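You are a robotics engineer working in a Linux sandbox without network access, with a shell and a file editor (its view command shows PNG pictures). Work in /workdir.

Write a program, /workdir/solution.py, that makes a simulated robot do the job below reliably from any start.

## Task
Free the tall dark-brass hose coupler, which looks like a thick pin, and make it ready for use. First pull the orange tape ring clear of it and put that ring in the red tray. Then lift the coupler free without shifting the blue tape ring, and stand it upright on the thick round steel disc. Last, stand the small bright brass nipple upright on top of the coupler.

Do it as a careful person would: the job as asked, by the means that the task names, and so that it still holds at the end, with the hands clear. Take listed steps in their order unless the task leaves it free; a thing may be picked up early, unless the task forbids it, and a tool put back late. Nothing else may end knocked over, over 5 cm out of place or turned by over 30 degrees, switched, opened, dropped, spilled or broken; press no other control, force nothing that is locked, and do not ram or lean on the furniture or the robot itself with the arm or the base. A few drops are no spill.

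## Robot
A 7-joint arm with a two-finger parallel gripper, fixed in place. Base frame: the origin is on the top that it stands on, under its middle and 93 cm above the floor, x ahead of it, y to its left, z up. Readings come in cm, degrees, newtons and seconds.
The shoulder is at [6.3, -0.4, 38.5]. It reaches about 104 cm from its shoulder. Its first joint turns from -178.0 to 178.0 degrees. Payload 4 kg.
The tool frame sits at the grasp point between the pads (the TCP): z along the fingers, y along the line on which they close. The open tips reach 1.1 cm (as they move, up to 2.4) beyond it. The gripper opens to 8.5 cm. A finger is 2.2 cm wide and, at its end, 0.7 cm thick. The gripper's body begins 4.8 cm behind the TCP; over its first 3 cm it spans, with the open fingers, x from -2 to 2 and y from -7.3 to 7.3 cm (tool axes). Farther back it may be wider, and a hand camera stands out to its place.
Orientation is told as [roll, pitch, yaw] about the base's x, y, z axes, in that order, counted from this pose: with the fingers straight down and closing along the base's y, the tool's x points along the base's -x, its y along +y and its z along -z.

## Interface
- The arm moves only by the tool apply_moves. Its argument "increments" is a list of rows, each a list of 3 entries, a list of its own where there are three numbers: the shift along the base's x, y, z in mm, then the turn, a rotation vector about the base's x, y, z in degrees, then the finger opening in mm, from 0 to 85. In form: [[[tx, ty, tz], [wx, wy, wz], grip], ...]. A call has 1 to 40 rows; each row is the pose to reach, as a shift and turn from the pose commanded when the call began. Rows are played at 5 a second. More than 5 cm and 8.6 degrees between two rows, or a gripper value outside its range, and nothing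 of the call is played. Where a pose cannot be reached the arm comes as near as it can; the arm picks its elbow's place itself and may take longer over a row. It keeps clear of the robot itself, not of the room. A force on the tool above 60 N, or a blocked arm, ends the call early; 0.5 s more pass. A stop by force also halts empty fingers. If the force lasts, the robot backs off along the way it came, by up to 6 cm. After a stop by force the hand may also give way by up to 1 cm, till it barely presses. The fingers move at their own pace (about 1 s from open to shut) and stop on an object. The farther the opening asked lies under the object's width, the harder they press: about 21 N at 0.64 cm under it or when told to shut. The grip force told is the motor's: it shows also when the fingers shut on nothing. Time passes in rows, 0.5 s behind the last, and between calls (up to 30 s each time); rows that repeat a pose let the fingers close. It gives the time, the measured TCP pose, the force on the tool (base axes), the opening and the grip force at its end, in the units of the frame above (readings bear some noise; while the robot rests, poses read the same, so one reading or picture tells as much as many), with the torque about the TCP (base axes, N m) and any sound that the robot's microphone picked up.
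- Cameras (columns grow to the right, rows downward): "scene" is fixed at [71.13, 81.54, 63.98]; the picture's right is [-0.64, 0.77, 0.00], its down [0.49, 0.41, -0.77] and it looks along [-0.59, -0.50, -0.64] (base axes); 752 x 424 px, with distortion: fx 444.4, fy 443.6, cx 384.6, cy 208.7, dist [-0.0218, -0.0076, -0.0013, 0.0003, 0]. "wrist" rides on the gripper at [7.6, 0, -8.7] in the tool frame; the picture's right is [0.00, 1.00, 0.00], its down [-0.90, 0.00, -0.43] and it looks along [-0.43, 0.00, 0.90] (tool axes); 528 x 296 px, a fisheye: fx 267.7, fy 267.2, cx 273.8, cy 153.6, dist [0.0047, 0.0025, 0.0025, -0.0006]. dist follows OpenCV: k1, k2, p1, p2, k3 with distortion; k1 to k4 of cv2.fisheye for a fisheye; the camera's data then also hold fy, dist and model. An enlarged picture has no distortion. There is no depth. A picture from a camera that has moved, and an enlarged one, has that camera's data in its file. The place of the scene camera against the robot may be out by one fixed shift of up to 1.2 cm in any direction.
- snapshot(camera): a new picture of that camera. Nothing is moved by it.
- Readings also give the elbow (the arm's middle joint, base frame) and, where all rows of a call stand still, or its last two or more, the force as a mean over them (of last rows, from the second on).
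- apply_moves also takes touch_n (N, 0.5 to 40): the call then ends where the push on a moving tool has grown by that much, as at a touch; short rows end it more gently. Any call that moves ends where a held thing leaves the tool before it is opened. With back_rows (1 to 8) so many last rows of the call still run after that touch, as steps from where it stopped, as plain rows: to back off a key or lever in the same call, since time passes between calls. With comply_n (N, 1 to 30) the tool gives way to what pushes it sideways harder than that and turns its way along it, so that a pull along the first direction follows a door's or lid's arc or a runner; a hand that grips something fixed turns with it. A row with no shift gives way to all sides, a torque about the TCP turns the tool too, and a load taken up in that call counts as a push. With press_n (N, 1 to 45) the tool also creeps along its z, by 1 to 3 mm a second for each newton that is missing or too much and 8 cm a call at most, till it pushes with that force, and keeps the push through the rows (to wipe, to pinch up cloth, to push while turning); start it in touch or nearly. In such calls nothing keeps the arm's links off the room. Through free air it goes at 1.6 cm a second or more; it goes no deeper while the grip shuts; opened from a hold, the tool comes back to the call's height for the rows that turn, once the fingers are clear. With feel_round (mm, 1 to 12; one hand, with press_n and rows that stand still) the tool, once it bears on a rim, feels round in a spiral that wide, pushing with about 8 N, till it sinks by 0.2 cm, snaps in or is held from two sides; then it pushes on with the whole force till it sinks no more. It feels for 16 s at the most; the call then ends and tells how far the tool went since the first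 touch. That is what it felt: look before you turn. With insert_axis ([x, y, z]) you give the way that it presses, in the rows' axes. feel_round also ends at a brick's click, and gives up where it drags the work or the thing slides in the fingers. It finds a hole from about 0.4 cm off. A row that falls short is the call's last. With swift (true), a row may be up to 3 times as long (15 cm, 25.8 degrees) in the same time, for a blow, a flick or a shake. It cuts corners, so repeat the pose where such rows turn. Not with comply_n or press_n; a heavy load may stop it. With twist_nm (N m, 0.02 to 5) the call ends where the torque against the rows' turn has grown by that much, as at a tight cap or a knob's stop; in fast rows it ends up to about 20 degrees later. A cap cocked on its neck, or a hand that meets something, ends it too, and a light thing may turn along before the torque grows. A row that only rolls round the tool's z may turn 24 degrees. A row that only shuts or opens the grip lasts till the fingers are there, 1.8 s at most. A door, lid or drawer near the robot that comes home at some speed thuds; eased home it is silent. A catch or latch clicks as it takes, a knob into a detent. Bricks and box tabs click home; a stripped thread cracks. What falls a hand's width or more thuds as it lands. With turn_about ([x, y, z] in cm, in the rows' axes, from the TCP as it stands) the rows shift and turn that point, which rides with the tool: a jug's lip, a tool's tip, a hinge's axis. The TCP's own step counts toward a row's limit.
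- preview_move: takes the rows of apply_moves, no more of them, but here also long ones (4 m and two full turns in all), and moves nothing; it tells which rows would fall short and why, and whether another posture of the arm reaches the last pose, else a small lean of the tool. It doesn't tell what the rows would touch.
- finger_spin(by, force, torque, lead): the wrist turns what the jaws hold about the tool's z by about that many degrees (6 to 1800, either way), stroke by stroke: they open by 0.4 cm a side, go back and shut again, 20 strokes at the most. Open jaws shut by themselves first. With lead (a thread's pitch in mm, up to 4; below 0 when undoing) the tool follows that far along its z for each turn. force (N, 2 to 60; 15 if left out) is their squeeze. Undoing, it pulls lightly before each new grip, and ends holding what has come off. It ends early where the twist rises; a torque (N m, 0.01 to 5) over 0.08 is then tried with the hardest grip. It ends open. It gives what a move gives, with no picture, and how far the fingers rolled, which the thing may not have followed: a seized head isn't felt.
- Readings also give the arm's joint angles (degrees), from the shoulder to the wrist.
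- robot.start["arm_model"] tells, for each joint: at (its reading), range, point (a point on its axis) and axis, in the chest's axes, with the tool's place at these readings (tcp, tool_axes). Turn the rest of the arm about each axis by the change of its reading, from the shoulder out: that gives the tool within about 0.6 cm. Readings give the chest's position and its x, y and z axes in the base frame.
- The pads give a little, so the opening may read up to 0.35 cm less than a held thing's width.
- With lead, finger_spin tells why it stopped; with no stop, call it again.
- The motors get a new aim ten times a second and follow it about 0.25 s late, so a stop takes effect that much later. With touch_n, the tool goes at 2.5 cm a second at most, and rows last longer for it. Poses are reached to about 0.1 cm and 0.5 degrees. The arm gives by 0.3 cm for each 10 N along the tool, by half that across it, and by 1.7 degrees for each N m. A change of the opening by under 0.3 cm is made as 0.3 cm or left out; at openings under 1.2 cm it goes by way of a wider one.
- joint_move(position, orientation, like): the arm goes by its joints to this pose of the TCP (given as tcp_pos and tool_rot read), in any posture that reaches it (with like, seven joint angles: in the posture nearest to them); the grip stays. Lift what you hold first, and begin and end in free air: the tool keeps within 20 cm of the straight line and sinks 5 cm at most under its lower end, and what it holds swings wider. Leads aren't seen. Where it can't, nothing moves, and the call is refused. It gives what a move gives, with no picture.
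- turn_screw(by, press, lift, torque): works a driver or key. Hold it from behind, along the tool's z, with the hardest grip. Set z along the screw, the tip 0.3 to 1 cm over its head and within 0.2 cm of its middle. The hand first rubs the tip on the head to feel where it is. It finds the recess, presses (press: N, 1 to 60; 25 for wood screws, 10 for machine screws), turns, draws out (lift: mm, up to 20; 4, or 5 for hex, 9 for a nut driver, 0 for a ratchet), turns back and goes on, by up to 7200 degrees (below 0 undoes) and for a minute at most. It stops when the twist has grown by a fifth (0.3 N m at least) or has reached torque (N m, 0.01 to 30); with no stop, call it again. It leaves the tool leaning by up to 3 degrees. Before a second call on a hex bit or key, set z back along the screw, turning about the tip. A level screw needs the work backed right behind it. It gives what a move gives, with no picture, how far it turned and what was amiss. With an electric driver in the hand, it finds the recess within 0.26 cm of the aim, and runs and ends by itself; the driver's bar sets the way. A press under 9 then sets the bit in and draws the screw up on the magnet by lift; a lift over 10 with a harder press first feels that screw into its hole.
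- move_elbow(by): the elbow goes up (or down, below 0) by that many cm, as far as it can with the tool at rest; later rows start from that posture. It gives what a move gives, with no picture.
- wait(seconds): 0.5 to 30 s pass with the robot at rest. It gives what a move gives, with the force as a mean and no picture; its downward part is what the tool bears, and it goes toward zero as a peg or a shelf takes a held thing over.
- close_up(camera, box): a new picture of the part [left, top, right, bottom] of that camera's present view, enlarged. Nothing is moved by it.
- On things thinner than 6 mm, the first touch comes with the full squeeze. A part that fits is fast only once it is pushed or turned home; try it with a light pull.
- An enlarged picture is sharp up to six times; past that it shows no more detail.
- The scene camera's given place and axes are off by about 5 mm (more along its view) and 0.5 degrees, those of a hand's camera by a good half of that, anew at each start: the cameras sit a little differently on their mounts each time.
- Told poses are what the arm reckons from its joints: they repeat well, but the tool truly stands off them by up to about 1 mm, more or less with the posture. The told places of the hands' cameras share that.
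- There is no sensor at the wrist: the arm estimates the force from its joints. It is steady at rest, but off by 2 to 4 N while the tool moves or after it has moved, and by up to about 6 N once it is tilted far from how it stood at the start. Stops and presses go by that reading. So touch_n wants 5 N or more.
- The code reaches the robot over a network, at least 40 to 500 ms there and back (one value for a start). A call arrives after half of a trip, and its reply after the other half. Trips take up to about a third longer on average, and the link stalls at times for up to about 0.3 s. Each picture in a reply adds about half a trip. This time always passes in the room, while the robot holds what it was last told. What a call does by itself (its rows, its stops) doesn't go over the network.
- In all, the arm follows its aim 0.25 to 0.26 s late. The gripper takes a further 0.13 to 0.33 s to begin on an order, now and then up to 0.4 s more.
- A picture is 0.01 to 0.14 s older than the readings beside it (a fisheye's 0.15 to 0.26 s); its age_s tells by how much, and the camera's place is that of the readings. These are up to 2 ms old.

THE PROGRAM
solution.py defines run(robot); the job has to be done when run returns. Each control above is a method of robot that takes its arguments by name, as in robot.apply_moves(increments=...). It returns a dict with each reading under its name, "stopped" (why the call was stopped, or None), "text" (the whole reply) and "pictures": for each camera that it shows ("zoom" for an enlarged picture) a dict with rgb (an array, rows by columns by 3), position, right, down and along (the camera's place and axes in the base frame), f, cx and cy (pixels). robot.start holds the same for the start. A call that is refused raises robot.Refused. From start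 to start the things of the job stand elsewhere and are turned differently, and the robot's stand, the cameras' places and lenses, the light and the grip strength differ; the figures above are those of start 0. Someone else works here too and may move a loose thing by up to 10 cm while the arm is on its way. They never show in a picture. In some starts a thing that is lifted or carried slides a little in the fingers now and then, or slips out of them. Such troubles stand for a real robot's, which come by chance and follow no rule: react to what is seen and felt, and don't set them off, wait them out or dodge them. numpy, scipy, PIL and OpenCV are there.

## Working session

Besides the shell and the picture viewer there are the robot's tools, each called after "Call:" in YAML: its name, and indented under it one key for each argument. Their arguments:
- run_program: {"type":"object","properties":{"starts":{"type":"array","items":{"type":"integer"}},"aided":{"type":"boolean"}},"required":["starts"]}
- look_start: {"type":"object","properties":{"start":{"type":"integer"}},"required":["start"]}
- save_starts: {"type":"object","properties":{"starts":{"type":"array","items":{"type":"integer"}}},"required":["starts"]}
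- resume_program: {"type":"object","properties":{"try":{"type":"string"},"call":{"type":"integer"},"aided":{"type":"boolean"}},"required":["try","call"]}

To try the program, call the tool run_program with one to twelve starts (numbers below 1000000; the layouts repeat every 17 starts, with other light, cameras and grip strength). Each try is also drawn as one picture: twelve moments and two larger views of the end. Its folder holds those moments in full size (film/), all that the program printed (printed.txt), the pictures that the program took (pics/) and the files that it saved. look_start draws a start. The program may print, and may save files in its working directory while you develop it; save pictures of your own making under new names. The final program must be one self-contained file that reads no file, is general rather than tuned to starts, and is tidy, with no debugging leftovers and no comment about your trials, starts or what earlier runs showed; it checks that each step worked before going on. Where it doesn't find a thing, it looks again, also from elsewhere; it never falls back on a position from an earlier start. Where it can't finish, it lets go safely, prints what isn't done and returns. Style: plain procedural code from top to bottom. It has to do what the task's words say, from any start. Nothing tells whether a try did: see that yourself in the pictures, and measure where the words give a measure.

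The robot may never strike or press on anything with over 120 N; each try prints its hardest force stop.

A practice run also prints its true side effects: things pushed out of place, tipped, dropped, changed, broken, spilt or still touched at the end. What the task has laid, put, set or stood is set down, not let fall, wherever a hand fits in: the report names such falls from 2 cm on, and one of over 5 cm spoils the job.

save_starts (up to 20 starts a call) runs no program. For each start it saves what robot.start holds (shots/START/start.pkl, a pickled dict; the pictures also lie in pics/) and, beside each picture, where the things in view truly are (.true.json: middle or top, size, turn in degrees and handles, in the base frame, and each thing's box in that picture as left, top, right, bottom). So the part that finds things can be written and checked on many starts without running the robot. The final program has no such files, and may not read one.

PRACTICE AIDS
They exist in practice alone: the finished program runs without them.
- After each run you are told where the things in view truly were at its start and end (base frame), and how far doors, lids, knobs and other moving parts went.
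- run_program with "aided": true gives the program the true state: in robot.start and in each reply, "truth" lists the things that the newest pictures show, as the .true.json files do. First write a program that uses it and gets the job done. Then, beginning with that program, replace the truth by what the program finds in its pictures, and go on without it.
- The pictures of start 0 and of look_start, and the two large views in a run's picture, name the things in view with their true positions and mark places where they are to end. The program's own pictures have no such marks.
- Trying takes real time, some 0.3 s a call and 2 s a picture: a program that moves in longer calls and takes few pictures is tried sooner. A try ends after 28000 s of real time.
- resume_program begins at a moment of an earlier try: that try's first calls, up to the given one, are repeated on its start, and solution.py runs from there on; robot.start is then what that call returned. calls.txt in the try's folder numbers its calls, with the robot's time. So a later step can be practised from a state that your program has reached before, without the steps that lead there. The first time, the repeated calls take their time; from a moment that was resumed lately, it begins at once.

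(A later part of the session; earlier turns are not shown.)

```bash
cd /workdir && ./mk.sh && wc solution.py && cat mk.sh && sed -n 1,330p solution.py
```

```text
 1158  7228 55064 solution.py
#!/bin/bash
cd /workdir; cat src/a_shapes.py src/b_vision.py src/c_motion.py src/d_look.py src/e_plan.py src/f_job.py > core.py
if [ -n "$1" ]; then cat core.py "$@" > solution.py; else cp core.py solution.py; fi
"""Frees the hose coupler from its tape rings, stands it on the steel disc and tops it with the nipple.

Lengths are in cm and angles in degrees, in the base frame. The pose of a thing is (foot, axes): the middle
of its foot and a matrix whose last column is its own axis. A stance of the hand is [x, y, z, heading, lean]:
the fingers close along a level line and lean towards the heading, with the hand camera on the far side.
"""
from functools import lru_cache
from itertools import product

import cv2
import numpy as np
from scipy.spatial.transform import Rotation

UP = np.array([0.0, 0.0, 1.0])
MAT = 0.3           # thickness of the mat on the bench
TRAY_FLOOR = 0.35
WRIST = 30.95       # from the middle of the wrist to the TCP
ARM = 70.5          # from the shoulder to the middle of the wrist, with the elbow still a little bent
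STRETCH = 2.7       # how much farther the arm reaches at need
HOVER = 5.0         # how far short of a grasp the hand stops to look
LOOK = 20.0         # height of the TCP for an overview
CARRY = 4.3         # least height of a load on its way
CLUTTER = 8.3       # height up to which other things may stand on the bench
GUARD = 14          # push in newtons that ends a move near things
SURE = 0.45         # quality from which a fit counts
CLEAR = 0.72        # quality from which no better fit is sought
BACK_LEAN = -16     # lean at which a lying thing is taken in order to stand it up
ATTEMPTS = 24

STEPS = (("ring", "tray"), ("coupler", "disc"), ("nipple", "coupler"))
# Per thing: how far it may end from its goal's middle, along the goal's own axes.
TOLERANCES = {"ring": (4.0, 2.2, 1.0), "coupler": (2.0, 2.0, 1.0), "nipple": (0.5, 0.5, 1.0)}
# The best lean of the hand for setting it down, and the greatest.
LEANS = {"ring": 0, "coupler": 35, "nipple": 35}
STEEPEST = {"ring": 68, "coupler": 70, "nipple": 96}
# What it may rest on besides the bench.
SUPPORTS = {"ring": ("blue ring", "disc"), "coupler": ("blue ring", "disc"), "nipple": ("blue ring", "disc", "coupler"),
            "blue ring": (), "tray": (), "disc": ()}
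# The tilts at which it is sought when it has fallen over.
FALLS = {"ring": (20, 45, 70, 90), "coupler": (30, 65, 90), "nipple": (90, 105, 180)}
# The turns about its own axis to try: round a known one, and where none is known.
SPINS = {"ring": ([0], [0]), "blue ring": ([0], [0]), "disc": ([0], [0]), "tray": (range(-6, 7, 3), range(0, 180, 10)),
         "coupler": (range(-30, 30, 10), (0, 20, 40)), "nipple": (range(-30, 30, 10), (0, 20, 40))}


def grip(tilts, width, opening, above=0.0, at=None, beside=0.0, ends=False, bias=0.0):
    """A way to hold a thing whose tilt is in that range. The pads end this far above its foot, or else press
    on it at that height. Its axis lies beside their middle, or it is held by its ends."""
    return dict(tilts=tilts, width=width, opening=opening, above=above, at=at, beside=beside, ends=ends, bias=bias)


GRIPS = {
    "ring": [grip((0, 120), 6.4, 8.5, above=0.45),
             grip((0, 120), 0.9, 2.6, above=0.45, beside=2.72, bias=4),
             grip((0, 120), 0.9, 2.6, above=0.45, beside=-2.72, bias=4)],
    "coupler": [grip((0, 50), 2.4, 4.6, above=5.2),
                grip((50, 130), 3.0, 5.2, at=3.5),
                grip((75, 115), 7.0, 8.5, at=3.5, ends=True, bias=2)],
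    "nipple": [grip((0, 50), 1.4, 3.4, above=1.08),
               grip((50, 130), 2.2, 4.0, at=0.6),
               grip((130, 180), 2.1, 4.0, above=0.5),
               grip((75, 115), 3.0, 4.6, at=1.5, ends=True, bias=4)],
}


# ---------------------------------------------------------------- shapes

def part(sides, profile, bore=0.0, core=(0.0, 0.0), at=(0.0, 0.0)):
    """A prism or round body: profile lists (height, radius across flats), core stretches it to an oblong."""
    return sides, tuple(profile), bore, core, at


def block(x, y, z):
    core = ((x[1] - x[0]) / 2 - 0.1, (y[1] - y[0]) / 2 - 0.1)
    return part(4, [(z[0], 0.1), (z[1], 0.1)], core=core, at=(sum(x) / 2, sum(y) / 2))


SHAPES = {
    "ring": (part(24, [(0, 3.18), (1.9, 3.18)], bore=2.27),),
    "blue ring": (part(24, [(0, 3.78), (3.0, 3.78)], bore=2.72),),
    "tray": (part(24, [(0, 0.7), (0.35, 0.7)], core=(6.0, 4.0)),
             part(24, [(0, 1.0), (3.5, 1.0)], bore=0.7, core=(6.0, 4.0))),
    "disc": (part(32, [(0, 4.98), (2.8, 4.98)], bore=0.39),),
    "coupler": (part(6, [(0, 1.31), (0.1, 1.4), (4.9, 1.4), (5.0, 1.31)]),
                part(24, [(5.0, 1.19), (6.9, 1.19), (7.0, 1.1)])),
    "nipple": (part(6, [(0, 0.92), (0.1, 1.0), (0.8, 1.0), (0.9, 0.92)]),
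               part(24, [(0.9, 0.68), (1.6, 0.68), (1.8, 0.49), (2.2, 0.64), (3.0, 0.39)])),
}


def height(name):
    return SHAPES[name][-1][1][-1][0]


def radius(name):
    return max(r + core[0] for _, profile, _, core, _ in SHAPES[name] for _, r in profile)


def size(name):
    return np.hypot(radius(name), height(name) / 2)


def tip(width):
    """How far the fingertips reach beyond the TCP at this opening."""
    return np.sqrt(5.75 ** 2 - (width / 2 - 0.55) ** 2) - 3.3


def pads(width):
    w, t = width / 2, tip(width)
    return tuple(block((-1.1, 1.1), y, (t - 3.75, t)) for y in ((w, w + 0.67), (-w - 0.67, -w)))


def hand_shape(width):
    w, t = width / 2, tip(width)
    parts = [block((-2.0, 2.0), (-max(6.4, w + 3.05), max(6.4, w + 3.05)), (-8.5, -4.8)),
             part(12, [(-36.0, 4.8), (-24.0, 4.8), (-22.0, 3.8), (-8.0, 3.8)]),
             block((-5.4, -3.0), (-2.0, 2.0), (-12.5, -8.0)),
             block((3.0, 9.6), (-1.6, 1.6), (-13.0, -8.9)),
             block((3.0, 8.0), (-4.6, 4.6), (-17.5, -13.0))]
    for side in (1, -1):
        parts.append(block((-0.8, 0.8), sorted((side * (w + 0.6), side * (w + 1.4))), (t - 3.9, t - 0.5)))
        parts.append(block((-1.95, 1.95), sorted((side * w, side * (w + 3.05))), (-4.9, t - 3.9)))
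    return pads(width) + tuple(parts)


def distance(shape, points):
    """Distance of points (in the shape's own frame) from the shape, below 0 inside it."""
    nearest = np.full(points.shape[:-1], np.inf)
    for sides, profile, bore, core, at in shape:
        x, y = np.abs(points[..., 0] - at[0]) - core[0], np.abs(points[..., 1] - at[1]) - core[1]
        if sides == 4:
            out = np.maximum(x, y)
        elif sides == 6:
            out = np.maximum(x, 0.5 * x + 0.866 * y)
        else:
            out = np.hypot(np.maximum(x, 0), np.maximum(y, 0)) + np.minimum(np.maximum(x, y), 0)
        levels, radii = np.array(profile).T
        z = points[..., 2]
        across = out - np.interp(z, levels, radii)
        if bore:
            across = np.maximum(across, bore - out)
        along = np.maximum(levels[0] - z, z - levels[-1])
        outside = np.hypot(np.maximum(across, 0), np.maximum(along, 0))
        nearest = np.minimum(nearest, outside + np.minimum(np.maximum(across, along), 0))
    return nearest


@lru_cache(None)
def mesh(shape, step):
    """Samples a shape: its corners, rows of (point, normal) on its outer faces, and rows of
    (point, tangent, normal, normal) on its edges."""
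    outline, faces, edges = [], [], []
    for sides, profile, bore, core, at in shape:
        angle = np.arange(sides) * 2 * np.pi / sides
        outward = np.column_stack([np.cos(angle), np.sin(angle)])
        between = np.column_stack([np.cos(angle + np.pi / sides), np.sin(angle + np.pi / sides)])
        loop = [(profile[0][0], bore), *profile, (profile[-1][0], bore), (profile[0][0], bore)]
        rims = [np.column_stack([at + np.sign(between) * core + between * r / np.cos(np.pi / sides), [z] * sides])
                for z, r in loop]
        normals = [np.column_stack([outward * rise, [-widening] * sides]) / np.hypot(rise, widening)
                   for rise, widening in np.diff(loop, axis=0)]
        outline += rims[1:-2]
        for j in range(len(normals) - (not bore)):
            low, high = rims[j], rims[j + 1]
            for k in range(sides):
                dither = (0.5 + k * 0.618) % 1
                lines = [(low[k], high[k], normals[j][k], normals[j][(k + 1) % sides])]
                if bore or j:
                    lines.append((low[k - 1], low[k], normals[j][k], normals[j - 1][k]))
                for a, b, n, m in lines:
                    count = int(np.linalg.norm(b - a) / step + dither) if n @ m < 0.999 else 0
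                    edges += [(a + (b - a) * (i + 0.5) / count, (b - a) / np.linalg.norm(b - a), n, m)
                              for i in range(count)]
                bands = int(np.linalg.norm(high[k] - low[k]) / step + dither) if j < len(normals) - 1 else 0
                for u in (np.arange(bands) + 0.5) / max(bands, 1):
                    a, b = low[k - 1] + u * (high[k - 1] - low[k - 1]), low[k] + u * (high[k] - low[k])
                    count = int(np.linalg.norm(b - a) / step + (dither + 7.3 * u) % 1)
                    faces += [(a + (b - a) * (i + 0.5) / count, normals[j][k]) for i in range(count)]
    return np.vstack(outline), np.array(faces), np.array(edges)


def turn(vector):
    return Rotation.from_rotvec(np.asarray(vector, float), degrees=True).as_matrix()


def to_base(pose, points):
    return pose[0] + points @ pose[1].T


def to_own(pose, points):
    return (points - pose[0]) @ pose[1]


def tilt(pose):
    return np.degrees(np.arccos(np.clip(pose[1][2, 2], -1, 1)))


def standing(pose):
    """Whether the thing's axis is plumb, either way up."""
    return not 8 < tilt(pose) < 172


def middle(name, pose):
    return to_base(pose, UP * height(name) / 2)


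def corners(name, pose):
    return to_base(pose, mesh(SHAPES[name], 1.0)[0])


def turned(name, pose, vector):
    """The pose after a turn about the thing's middle."""
    axes = turn(vector) @ pose[1]
    return middle(name, pose) - axes[:, 2] * height(name) / 2, axes


def resting(name, axes, spot):
    """The pose with the thing's middle over the spot and its lowest point level with it."""
    pose = np.zeros(3), axes
    return spot - (*middle(name, pose)[:2], corners(name, pose)[:, 2].min()), axes


def toppled(name, slant, spot):
    """The poses in which the thing may rest on the spot with this tilt."""
    yaws = range(0, 360 if slant < 180 else 60, 15)
    return [resting(name, turn(UP * yaw) @ turn([0, slant, 0]), spot) for yaw in yaws]


def direction(heading):
    return np.array([np.cos(np.radians(heading)), np.sin(np.radians(heading)), 0.0])


def bearing(vector):
    return np.degrees(np.arctan2(vector[1], vector[0]))


def wrap(angle):
    return (angle + 180) % 360 - 180


def grid(reach, step, axes=np.eye(3)[:2]):
    """Shifts along the given axes, in even steps, that fill a disc or a ball."""
    line = np.arange(-round(reach / step), round(reach / step) + 1) * step
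    shifts = np.stack(np.meshgrid(*[line] * len(axes)), axis=-1).reshape(-1, len(axes))
    return shifts[np.linalg.norm(shifts, axis=1) <= reach + 1e-6] @ axes


# ---------------------------------------------------------------- fitting shapes to pictures

def project(pic, points):
    """Pixel (column, row) of points in the base frame."""
    c = (points - pic["position"]) @ np.column_stack([pic["right"], pic["down"], pic["along"]])
    x, y = c[..., 0] / np.maximum(c[..., 2], 0.01), c[..., 1] / np.maximum(c[..., 2], 0.01)
    if pic.get("model") == "fisheye":
        r = np.hypot(x, y) + 1e-9
        a = np.arctan(r)
        scale = a * np.polyval([*pic["dist"][::-1], 1], a * a) / r
        x, y = x * scale, y * scale
    elif pic.get("model") == "radial":
        k1, k2, p1, p2, k3 = pic["dist"]
        r2 = np.minimum(x * x + y * y, 1.5)
        scale = np.polyval([k3, k2, k1, 1], r2)
        x, y = (x * scale + 2 * p1 * x * y + p2 * (r2 + 2 * x * x),
                y * scale + 2 * p2 * x * y + p1 * (r2 + 2 * y * y))
    return np.stack([pic["cx"] + pic["f"] * x, pic["cy"] + pic.get("fy", pic["f"]) * y], axis=-1)


def in_view(pic, pixels):
    return np.all((pixels > 2) & (pixels < np.array(pic["rgb"].shape[1::-1]) - 3), axis=-1)


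def read(image, pixels):
    """Values of an image at the pixels, 0 outside of it."""
    padded = np.clip(np.rint(pixels), -1, image.shape[1::-1]).astype(int)
    inside = np.all((padded >= 0) & (padded < image.shape[1::-1]), axis=-1)
    return image[padded[..., 1] * inside, padded[..., 0] * inside] * inside


def pixels_per_cm(pic, point):
    return pic["f"] / np.linalg.norm(point - pic["position"])


def colour_mask(pic, name):
    if name not in pic["cache"]:
        smooth = cv2.GaussianBlur(pic["rgb"].astype(np.float32) / 255, (0, 0), 0.7)
        hue, sat, val = cv2.split(cv2.cvtColor(smooth, cv2.COLOR_RGB2HSV))
        mat = (hue > 170) & (hue < 220) & (sat > 0.08) & (sat < 0.55) & (val > 0.45)
        glint = (hue > 45) & (hue < 90) & (sat > 0.18)
        pic["cache"].update({
            "ring": (hue > 8) & (hue < 33) & ((sat > 0.5) & (val > 0.7) | (sat > 0.68) & (val > 0.25)),
            "blue ring": (hue > 212) & (hue < 250) & (sat > 0.5) & (val > 0.2),
            "tray": ((hue > 338) | (hue < 12)) & (sat > 0.5) & (val > 0.1),
            "disc": (sat < 0.36) & (val > 0.2) & ((hue > 205) | (sat < 0.12)),
            "coupler": (hue > 22) & (hue < 100) & (sat > 0.36) | glint | (val < 0.33),
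            "nipple": (hue > 26) & (hue < 66) & (sat > 0.4) | glint,
            "pads": (val < 0.55) & (sat < 0.4) | (val < 0.15),
            "mat": mat,
            "bare": mat | (hue > 10) & (hue < 50) & (sat < 0.62) & (val > 0.4) | (sat < 0.12) & (val > 0.8)})
    return pic["cache"][name]


def gradients(pic):
    """Products of the colour gradients: xx, yy, xy."""
    if "gradients" not in pic["cache"]:
        smooth = cv2.GaussianBlur(np.sqrt(pic["rgb"].astype(np.float32) + 8), (0, 0), 0.9)
        gx, gy = cv2.Sobel(smooth, -1, 1, 0) / 8, cv2.Sobel(smooth, -1, 0, 1) / 8
        pic["cache"]["gradients"] = np.dstack([(gx * gx).sum(2), (gy * gy).sum(2), (gx * gy).sum(2)])
    return pic["cache"]["gradients"]


def edge_field(pic, blur):
    """Per pixel, the doubled direction of the edge nearby as a complex number, of length 1 at a clear edge."""
    blur = round(max(blur, 0.7), 1)
    if blur not in pic["cache"]:
        products = gradients(pic)
        unit = products / (products[..., 0] + products[..., 1] + 0.05)[..., None]
        xx, yy, xy = cv2.split(cv2.GaussianBlur(unit, (0, 0), blur))
        pic["cache"][blur] = (xx - yy + 2j * xy) / (xx + yy + 0.5 / (1 + blur)) * (1 + 0.5 / (1 + blur))
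    return pic["cache"][blur]


def visible(pic, shape, pose, others):
    """The edge points, their tangents and the face points of a shape that the camera can see."""
    extent = max(np.hypot(*core) + profile[0][1] + profile[-1][0] / 4 for _, profile, _, core, _ in shape)
    faces, edges = mesh(shape, extent / 8)[1], mesh(shape, extent / 12)[2]
    eye = to_own(pose, pic["position"])
    first, second = (np.sum((eye - edges[:, 0]) * edges[:, i], axis=1) > 0 for i in (2, 3))
    sharp = np.sum(edges[:, 2] * edges[:, 3], axis=1) < 0.85
    edges = edges[(first != second) | first & sharp]
    faces = faces[np.sum((eye - faces[:, 0]) * faces[:, 1], axis=1) > 0.3 * np.linalg.norm(eye)]
```

```bash
cd /workdir && sed -n 330,760p solution.py
```

```text
    faces = faces[np.sum((eye - faces[:, 0]) * faces[:, 1], axis=1) > 0.3 * np.linalg.norm(eye)]
    points = np.vstack([edges[:, 0] + 0.015 * (edges[:, 2] + edges[:, 3]), faces[:, 0] + 0.03 * faces[:, 1]])
    rays = (eye - points) / np.linalg.norm(eye - points, axis=1)[:, None]
    steps = np.geomspace(0.12, np.clip(np.linalg.norm(eye - points, axis=1).min() - 3, 1, 14), 24)
    path = points[:, None] + rays[:, None] * steps[:, None]
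    seen = distance(shape, path).min(axis=1) > -0.005
    for other, its_pose in others:
        seen &= np.all(distance(other, to_own(its_pose, to_base(pose, path))) > 0.03 * (1 + steps), axis=1)
    edges, faces = edges[seen[:len(edges)]], faces[seen[len(edges):]]
    return to_base(pose, edges[:, 0]), edges[:, 1] @ pose[1].T, to_base(pose, faces[:, 0]), seen.mean()


def edge_normals(pic, points, tangents):
    """Unit normals of the edges in the picture, and how long each bit of edge appears there."""
    along = project(pic, points + 0.01 * tangents) - project(pic, points)
    length = np.linalg.norm(along, axis=1) + 1e-9
    return along[:, ::-1] * (1, -1) / length[:, None], length / length.max()


def match(pic, name, shape, pose, others, blur, shifts=np.zeros((1, 3))):
    """How well the colour and the edges on all sides bear out the pose, from 0 to 1, for each of the shifts."""
    points, tangents, faces, share = visible(pic, shape, pose, others)
    if len(points) < 20 or len(faces) < 5:
        return np.zeros(len(shifts))
    (normals, length), pixels = edge_normals(pic, points, tangents), project(pic, points)
    outward = normals @ (1, -1j) * np.where(np.sum(normals * (pixels - pixels.mean(axis=0)), axis=1) < 0, -1, 1)
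    facing = (outward[:, None] * np.exp(np.arange(6) * np.pi / 3 * 1j)).real
    sides = length[:, None] * (np.maximum(facing, 0) ** 4 + 0.01)
    pixels = project(pic, points + shifts[:, None])
    support = (read(edge_field(pic, blur * pixels_per_cm(pic, pose[0])), pixels) * outward ** 2).real
    support = np.sort(support @ sides / np.maximum(in_view(pic, pixels) @ sides, 0.6 * sides.sum(axis=0)))
    pixels = project(pic, faces + shifts[:, None])
    colour = read(colour_mask(pic, name), pixels).sum(axis=1) / (in_view(pic, pixels).sum(axis=1) + 1)
    return support @ (0.3, 0.3, 0.1, 0.1, 0.1, 0.1) * np.minimum(colour / 0.5, 1) * min(share / 0.15, 1)


def refine(pic, name, shape, pose, others, spread, span):
    """Draws the shape's edges onto those in the picture. spread: how far shift and turn may be out, per axis."""
    pivot = UP * shape[-1][1][-1][0] / 2
    change = np.zeros(6)
    scale = pixels_per_cm(pic, pose[0])
    for reach in np.maximum(np.geomspace(span, 0.05, 4) * scale, 1.5):
        points, tangents = visible(pic, shape, pose, others)[:2]
        if len(points) < 20:
            break
        points, tangents = to_own(pose, points), tangents @ pose[1]
        offsets = np.linspace(-reach, reach, 2 * int(max(reach, 10)) + 1)
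        for _ in range(3):
            at, centre = to_base(pose, points), to_base(pose, pivot)
            pixels, (normals, length) = project(pic, at), edge_normals(pic, at, tangents @ pose[1].T)
            probes = (pixels[:, None] + offsets[:, None] * normals[:, None]).astype(np.float32)
            xx, yy, xy = cv2.split(cv2.remap(gradients(pic), probes, None, cv2.INTER_LINEAR))
            nx, ny = normals[:, :1], normals[:, 1:]
            across = np.sqrt(np.maximum(nx * nx * xx + ny * ny * yy + 2 * nx * ny * xy, 0))
            peak = (across > np.roll(across, 1, 1)) & (across >= np.roll(across, -1, 1))
            peak &= across ** 2 > 0.8 * (xx + yy)
            peak[:, [0, -1]] = False
            merit = peak * across ** 2 / (across ** 2 + 0.1) * np.exp(-(offsets / reach) ** 2)
            miss, weight = offsets[merit.argmax(axis=1)], merit.max(axis=1) * length * in_view(pic, pixels)
            motions = [np.broadcast_to(e, at.shape) for e in np.eye(3)]
            motions += [np.cross(np.radians(e), at - centre) for e in np.eye(3)]
            slopes = np.column_stack([np.sum((project(pic, at + 0.01 * m) - pixels) * normals, axis=1) * 100
                                      for m in motions])
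            prior = np.diag((0.6 * reach / np.asarray(spread)) ** 2)
            step = np.zeros(6)
            for _ in range(3):
                trust = weight / (1 + ((miss - slopes @ step) / (0.4 * reach)) ** 2)
                step = np.linalg.solve(slopes.T * trust @ slopes + prior, slopes.T * trust @ miss - prior @ change)
            change += step
            axes = turn(step[3:]) @ pose[1]
            pose = centre + step[:3] - axes @ pivot, axes
    return pose, match(pic, name, shape, pose, others, 0.02)[0]


# ---------------------------------------------------------------- moving the hand

def tool_pose(stance):
    ahead, lean = direction(stance[3]), np.radians(stance[4])
    x, z = np.cos(lean) * ahead + np.sin(lean) * UP, np.sin(lean) * ahead - np.cos(lean) * UP
    return np.array(stance[:3], float), np.column_stack([x, np.cross(z, x), z])


def shifted(stance, shift):
    return stance + (*shift, 0, 0)


def backed_off(stance):
    return shifted(stance, -HOVER * tool_pose(stance)[1][:, 2])


def wrist_offset(job, stance):
    return to_base(tool_pose(stance), -WRIST * UP) - job["shoulder"]


def overreach(job, stance):
    return max(np.linalg.norm(wrist_offset(job, stance)) - ARM, 0)


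def reachable(job, stance):
    wrist = wrist_offset(job, stance)
    return 28 < np.linalg.norm(wrist) < ARM + STRETCH and abs(stance[3] - bearing(wrist)) < 168


def route(job, start, target, spacing, angle):
    """Evenly spaced stances from the start to the target, drawn towards the robot where they are out of reach."""
    change = target - start
    path = np.linspace(start, target, int(max(np.hypot(*change[:2]) / spacing, np.hypot(*change[3:]) / angle)) + 2)
    for stance in path[1:-1]:
        stance[:3] -= 1.1 * overreach(job, stance) * direction(bearing(wrist_offset(job, stance)))
    return path


def note(job, reading):
    """Takes in a reading: where the hand is, and where the thing in it is or was lost."""
    axes = Rotation.from_euler("xyz", reading["tool_rot"], degrees=True).as_matrix() * (-1, 1, -1)
    heading = job["stance"][3] + wrap(bearing(axes[:, 1]) + 90 - job["stance"][3])
    job["stance"] = np.array([*reading["tcp_pos"], heading, np.degrees(np.arctan2(axes[2, 0], -axes[2, 2]))])
    job["tool"], job["width"], job["joints"] = (job["stance"][:3], axes), reading["grip_width"], reading["joint angles"]
    if job["held"]:
        name, in_hand = job["held"]
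        pose = to_base(job["tool"], in_hand[0]), axes @ in_hand[1]
        if job["width"] < job["grip"] + 0.3 or "left the tool" in str(reading["stopped"]):
            job["held"], pose = None, resting(name, pose[1], middle(name, pose) * (1, 1, 0) + MAT * UP)
        job["things"][name] = pose


def subdivide(start, stances, pace):
    """The way through the stances in steps that fit a row, with the last one held for a row."""
    path = [start]
    for stance in stances:
        change = stance - path[-1]
        count = int(np.ceil(max(np.linalg.norm(change[:3]) / pace, np.linalg.norm(change[3:]) / 7.5)))
        path += list(np.linspace(path[-1], stance, count + 1)[1:])
    return path[1:] + [stances[-1]]


def rows(job, stances):
    position, axes = job["tool"]
    return [[(10 * (p - position)).tolist(), Rotation.from_matrix(a @ axes.T).as_rotvec(degrees=True).tolist(),
             round(10 * job["grip"], 1)] for p, a in map(tool_pose, stances)]


def move(job, stances, touch=None, pace=3.0):
    """Goes through the stances. False where the hand was stopped, fell short or lost what it held."""
    path, held = subdivide(job["stance"], stances, pace), job["held"]
    guard = {"touch_n": touch} if touch else {}
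    for first in range(0, len(path), 22):
        leg = path[first:first + 22]
        reply = job["robot"].apply_moves(increments=rows(job, leg), **guard)
        note(job, reply)
        miss, slack = leg[-1] - job["stance"], 1 if first + 22 >= len(path) else 2
        arrived = np.linalg.norm(miss[:3]) < 0.4 * slack and np.linalg.norm(miss[3:]) < 2.5
        if reply["stopped"] or not arrived or held and not job["held"]:
            return False
    return True


def set_grip(job, opening):
    job["grip"] = max(float(opening), 0.0)
    note(job, job["robot"].apply_moves(increments=[[[0, 0, 0], [0, 0, 0], round(10 * job["grip"], 1)]] * 4))


def rest(job):
    note(job, job["robot"].wait(seconds=0.5))


def straighten(job):
    """Brings the empty arm back to its plain posture where the elbow or the wrist has swung far round."""
    if abs(job["joints"][2]) > 50 or abs(job["joints"][4]) > 90:
        outward = bearing(job["stance"][:3] - job["shoulder"])
        stance = np.array([*(job["shoulder"] + 50 * direction(outward))[:2], 32, outward, 0])
        if move(job, [shifted(job["stance"], (stance[2] - job["stance"][2]) * UP)], GUARD) or job["stance"][2] > 26:
            angles = Rotation.from_matrix(tool_pose(stance)[1] * (-1, 1, -1)).as_euler("xyz", degrees=True)
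            reply = job["robot"].joint_move(position=stance[:3].tolist(), orientation=angles.tolist(),
                                            like=[outward, 30, 0, 90, 0, 60, 0])
            job["stance"] = stance
            note(job, reply)


def arm_can_do(job, stances):
    """Asks the robot, without moving it, whether the hand gets through the stances."""
    path = [job["stance"]]
    for stance in stances:
        path += list(route(job, path[-1], stance, 50, 30)[1:])
    return "short by" not in job["robot"].preview_move(increments=rows(job, path[1:41]))["text"]


def surface(shape):
    outline, faces, _ = mesh(shape, 1.0)
    return np.vstack([outline, faces[:, 0]])


def hand_points(stance, width):
    points = to_base(tool_pose(stance), surface(hand_shape(round(width, 1))))
    return points[points[:, 2] < points[:, 2].min() + 15]


def gaps(job, points, left_out):
    """For each known thing, how near the points come to it."""
    return np.array([distance(SHAPES[name], to_own(pose, points)).min(axis=-1)
                     for name, pose in job["things"].items() if name != left_out])


def in_clutter(job, points):
    """Which points may lie in something else: low, off the known things, and never seen before bare bench."""
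    doubtful = points[..., 2] < CLUTTER
    for name, pose in job["things"].items():
        doubtful &= np.linalg.norm((points - middle(name, pose))[..., :2], axis=-1) > radius(name) + 1
    for pic in job["views"]:
        doubtful[doubtful] = ~read(colour_mask(pic, "bare"), project(pic, points[doubtful]))
    return doubtful


def safe_height(job, stance):
    """The height of the TCP from which upwards the hand and its load are clear of everything."""
    stance = shifted(stance, -stance[2] * UP)
    points, name = hand_points(stance, job["width"]), None
    floor, margin = (CARRY, 1.0) if job["held"] else (CLUTTER + 2, 2.5)
    if job["held"]:
        name, in_hand = job["held"]
        points = np.vstack([points, to_base(tool_pose(stance), to_base(in_hand, surface(SHAPES[name])))])
    levels = np.arange(floor, 16, 0.5) - points[:, 2].min()
    raised = points + levels[:, None, None] * UP
    blocked = (gaps(job, raised, name) < margin).any(axis=0) | (in_clutter(job, raised).sum(axis=1) > 12)
    return max([levels[0], *(levels[blocked] + 0.5)])


def travel(job, target):
    """Goes up, across and down to the target. A load is carried no higher than it has to be."""
    path = route(job, job["stance"], target, 1.5 if job["held"] else 3.0, 7)
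    needed = np.pad([safe_height(job, stance) for stance in path], 1, "edge")
    needed = np.max([needed[:-2], needed[1:-1], needed[2:]], axis=0)
    bound = [0, -1] if job["held"] else slice(None)
    needed[bound] = np.maximum(needed[bound], path[bound, 2])
    path[:, 2] = np.minimum(np.maximum.accumulate(needed), np.maximum.accumulate(needed[::-1])[::-1])
    if job["held"]:
        return move(job, [*path, target], GUARD)
    return move(job, list(path)) and move(job, [target], GUARD)


# ---------------------------------------------------------------- finding things

def camera_now(job, camera):
    """The camera's data for the pose that the hand has now."""
    view = dict(job["robot"].start["pictures"][camera])
    if camera == "wrist":
        rotation = job["tool"][1] @ job["first tool"][1].T
        view.update({key: rotation @ view[key] for key in ("right", "down", "along")})
        view["position"] = to_base(job["tool"], to_own(job["first tool"], view["position"]))
    return view


def picture(job, camera, centre=None, reach=None):
    """A new picture: the whole view, or enlarged round a point. None where that point is out of view."""
    if centre is None:
        pic = job["robot"].snapshot(camera=camera)["pictures"][camera]
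    else:
        view = camera_now(job, camera)
        pixel, half = project(view, centre), max(reach * pixels_per_cm(view, centre), 32)
        if not in_view(view, pixel):
            return None
        box = np.clip([pixel - half, pixel + half], 0, view["rgb"].shape[1::-1]).astype(int)
        pic = job["robot"].close_up(camera=camera, box=box.ravel().tolist())["pictures"]["zoom"]
    error = job["tool"][1] @ job["camera error"] if camera == "wrist" else 0
    return dict(pic, position=pic["position"] - error, cache={})


def calibrate(job):
    """Tells from the open pads how far the hand camera sits from its given place."""
    set_grip(job, 8.5)
    position, axes = job["tool"]
    pic, shape, shifts = picture(job, "wrist", position, 6.5), pads(job["width"]), grid(1.9, 0.1, axes.T)
    scores = [match(pic, "pads", shape, job["tool"], [], 0.05, some) for some in np.array_split(shifts, 8)]
    best = shifts[np.concatenate(scores).argmax()]
    pose, quality = refine(pic, "pads", shape, (position + best, axes), [], [0.5] * 3 + [0.01] * 3, 0.1)
    if quality > 0.4:
        job["camera error"] = to_own(job["tool"], pose[0])
    return quality > 0.4


def occluders(job, name):
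    others = [(SHAPES[other], pose) for other, pose in job["things"].items() if other != name]
    return others + [(hand_shape(job["width"]), job["tool"])]


def quality_of(found):
    return found[1]


def best_fit(pic, name, poses, others, blur, shifts):
    scores = np.array([match(pic, name, SHAPES[name], pose, others, blur, shifts) for pose in poses])
    i, j = np.unravel_index(scores.argmax(), scores.shape)
    return (poses[i][0] + shifts[j], poses[i][1]), scores[i, j]


def fit_step(name):
    return 0.07 + 0.02 * size(name)


def fit(pic, name, pose, others, margin, rise, free):
    """Fits the thing within the margin of the pose. It may be out by rise in height, and where free, in tilt."""
    step = fit_step(name)
    spins = [turned(name, pose, pose[1][:, 2] * spin) for spin in SPINS[name][0]]
    pose = best_fit(pic, name, spins, others, 0.8 * step, grid(margin, step))[0]
    for angle in (8, 8, 4) if free else ():
        poses = [turned(name, pose, vector) for vector in grid(angle, angle, np.eye(3))]
        pose = best_fit(pic, name, poses, others, 0.8 * step, grid(3 * step, step, np.eye(3)))[0]
    slant = 6.0 if free else 0.01
    return refine(pic, name, SHAPES[name], pose, others, [0.5, 0.5, rise, slant, slant, 6.0], 2.5 * step)


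def measure(job, camera, name, pose, margin, fallen=False):
    """The thing's pose near the one given, from an enlarged picture, and the quality of that fit.
    A fallen thing is tried in all the ways it can lie there."""
    pic = picture(job, camera, middle(name, pose), size(name) + margin + 0.3)
    if pic is None:
        return pose, 0.0
    others, rise, best = occluders(job, name), 0.3 if camera == "wrist" else 0.01, (pose, 0.0)
    if fallen:
        spot, step = np.array([*middle(name, pose)[:2], corners(name, pose)[:, 2].min()]), 1.5 * fit_step(name)
        for slant in FALLS[name]:
            rough = best_fit(pic, name, toppled(name, slant, spot), others, 0.8 * step, grid(margin + 1, step))[0]
            best = max(best, fit(pic, name, rough, others, 0.5, rise, True), key=quality_of)
    else:
        if tilt(pose) < 8:
            best = fit(pic, name, (pose[0], turn(UP * bearing(pose[1][:, 0]))), others, margin, rise, False)
        if name in FALLS and best[1] < 0.6:
            tilted = fit(pic, name, pose, others, margin, rise, True)
            best = tilted if tilted[1] > best[1] + 0.12 else best
    pose, quality = best
    if name == "ring" and pose[1][:, 2] @ ((job["shoulder"] - pose[0]) * (0.2, 0.2, 1)) < 0:
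        pose = turned(name, pose, 180 * pose[1][:, 0])
    return (pose[0] - UP * min(corners(name, pose)[:, 2].min(), 0), pose[1]), quality


def blobs(pic, name, spots, count, covers):
    """The spots where the picture has most of the thing's colour, with least of it round about.
    What the covers (parts with their poses) hide in the picture doesn't count."""
    mask = colour_mask(pic, name).astype(np.uint8)
    for piece, pose in covers:
        outline = to_base(pose, mesh((piece,), 10.0)[0])
        if np.min((outline - pic["position"]) @ pic["along"]) > 1:
            cv2.fillConvexPoly(mask, cv2.convexHull(project(pic, outline).astype(np.int32)), 0)
    spots = spots[in_view(pic, project(pic, spots))]
    total, pixels = cv2.integral(mask), project(pic, spots)
    half = 0.8 * size(name) * pic["f"] / np.linalg.norm(spots - pic["position"], axis=1)[:, None]
    sums = []
    for extent in (half, 2 * half):
        (x0, y0), (x1, y1) = (np.clip(pixels + sign * extent, 0, mask.shape[::-1]).astype(int).T for sign in (-1, 1))
        sums.append((total[y1, x1] - total[y0, x1] - total[y1, x0] + total[y0, x0]) / (2 * half[:, 0]) ** 2)
    merit, chosen = sums[0] / (1 + 2 * (sums[1] - sums[0])), []
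    while len(chosen) < count and len(merit) and merit.max() > 0.07:
        chosen.append((spots[merit.argmax()], merit.max()))
        merit[np.linalg.norm(spots - chosen[-1][0], axis=1) < 1.2 * size(name)] = 0
    return chosen


def areas(job, name, fallen):
    """Where the thing may rest, as (support, middle, reach): on the bench, and on other things."""
    known = job["things"]
    feet = [known[name][0]] if name in known else [pose[0] for pose in known.values()]
    centre, reach = (np.mean(feet, axis=0), 35 if name in known else 55) if feet else (job["shoulder"], 110)
    if name != "ring" or "blue ring" in known:
        yield None, np.array([*centre[:2], MAT / 2]), reach
    if name == "ring" and not fallen:
        yield None, np.array([*centre[:2], MAT + height("blue ring")]), reach
    for other in SUPPORTS[name]:
        if other in known and tilt(known[other]) < 10 and not (fallen and other == "coupler"):
            yield other, known[other][0] + UP * height(other), radius(other) + 2


def guesses(job, pic, name, fallen):
    """Likely poses of the thing in a whole picture, the best first: upright, or fallen over."""
    known, step, lift = job["things"], size(name) / 9, UP * (radius(name) if fallen else height(name) / 2)
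    others, found = occluders(job, name)[:-1], []
    for support, origin, reach in areas(job, name, fallen):
        covers = [(piece, job["tool"]) for piece in hand_shape(job["width"])[2:]]
        if name == "nipple" and "coupler" in known and support != "coupler":
            covers += [(piece, known["coupler"]) for piece in SHAPES["coupler"]]
        count = 2 if support else 5 if fallen else 40
        for spot, merit in blobs(pic, name, origin + lift + grid(reach, 3 * step), count, covers):
            if fallen:
                poses = [pose for slant in FALLS[name] if slant < 180 for pose in toppled(name, slant, spot - lift)]
            else:
                poses = [(spot - lift, turn(UP * spin)) for spin in SPINS[name][1]]
            pose, score = best_fit(pic, name, poses, others, 0.8 * step, grid(0.8 * size(name), step))
            if score > 0.14:
                found.append((pose, score + merit / 2))
    return [pose for pose, _ in sorted(found, key=quality_of, reverse=True)[:3]]


def accept(job, name, pose, quality):
    if quality > SURE:
        job["things"][name] = pose
    return quality > SURE


def fits(job, camera, name):
    """Fits of the thing, one by one: at its last known place, then at the likely places in a new picture."""
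    if camera == "wrist" and name in job["things"]:
        yield measure(job, camera, name, job["things"][name], 2.5)
    pic = picture(job, camera)
    for fallen in (False, True) if name in FALLS else (False,):
        for pose in guesses(job, pic, name, fallen):
            yield measure(job, camera, name, pose, 1.0, fallen)


def search(job, camera, name):
    """Searches the camera's present view for the thing."""
    best = None, 0.0
    for found in fits(job, camera, name):
        best = max(best, found, key=quality_of)
        if best[1] > (CLEAR if camera == "wrist" else SURE):
            break
    return accept(job, name, *best)


def track(job, name, margin):
    """Measures the thing with the hand camera near its last known place."""
    return accept(job, name, *measure(job, "wrist", name, job["things"][name], margin))


def look_at(job, point, swing=0, leans=(25, 35, 45, 10, 55)):
    """Aims the hand camera at the point, with the first lean that is in reach, and keeps its picture."""
    heading = bearing(point - job["shoulder"]) + swing
    for lean in leans:
        setback = 6 + 30 * np.tan(np.radians(lean - 25))
        stance = np.array([*(point - setback * direction(heading))[:2], LOOK, heading, lean])
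        roomy = np.linalg.norm((stance[:3] - job["shoulder"])[:2]) > 30
        if roomy and reachable(job, stance) and not overreach(job, stance):
            if not travel(job, stance):
```

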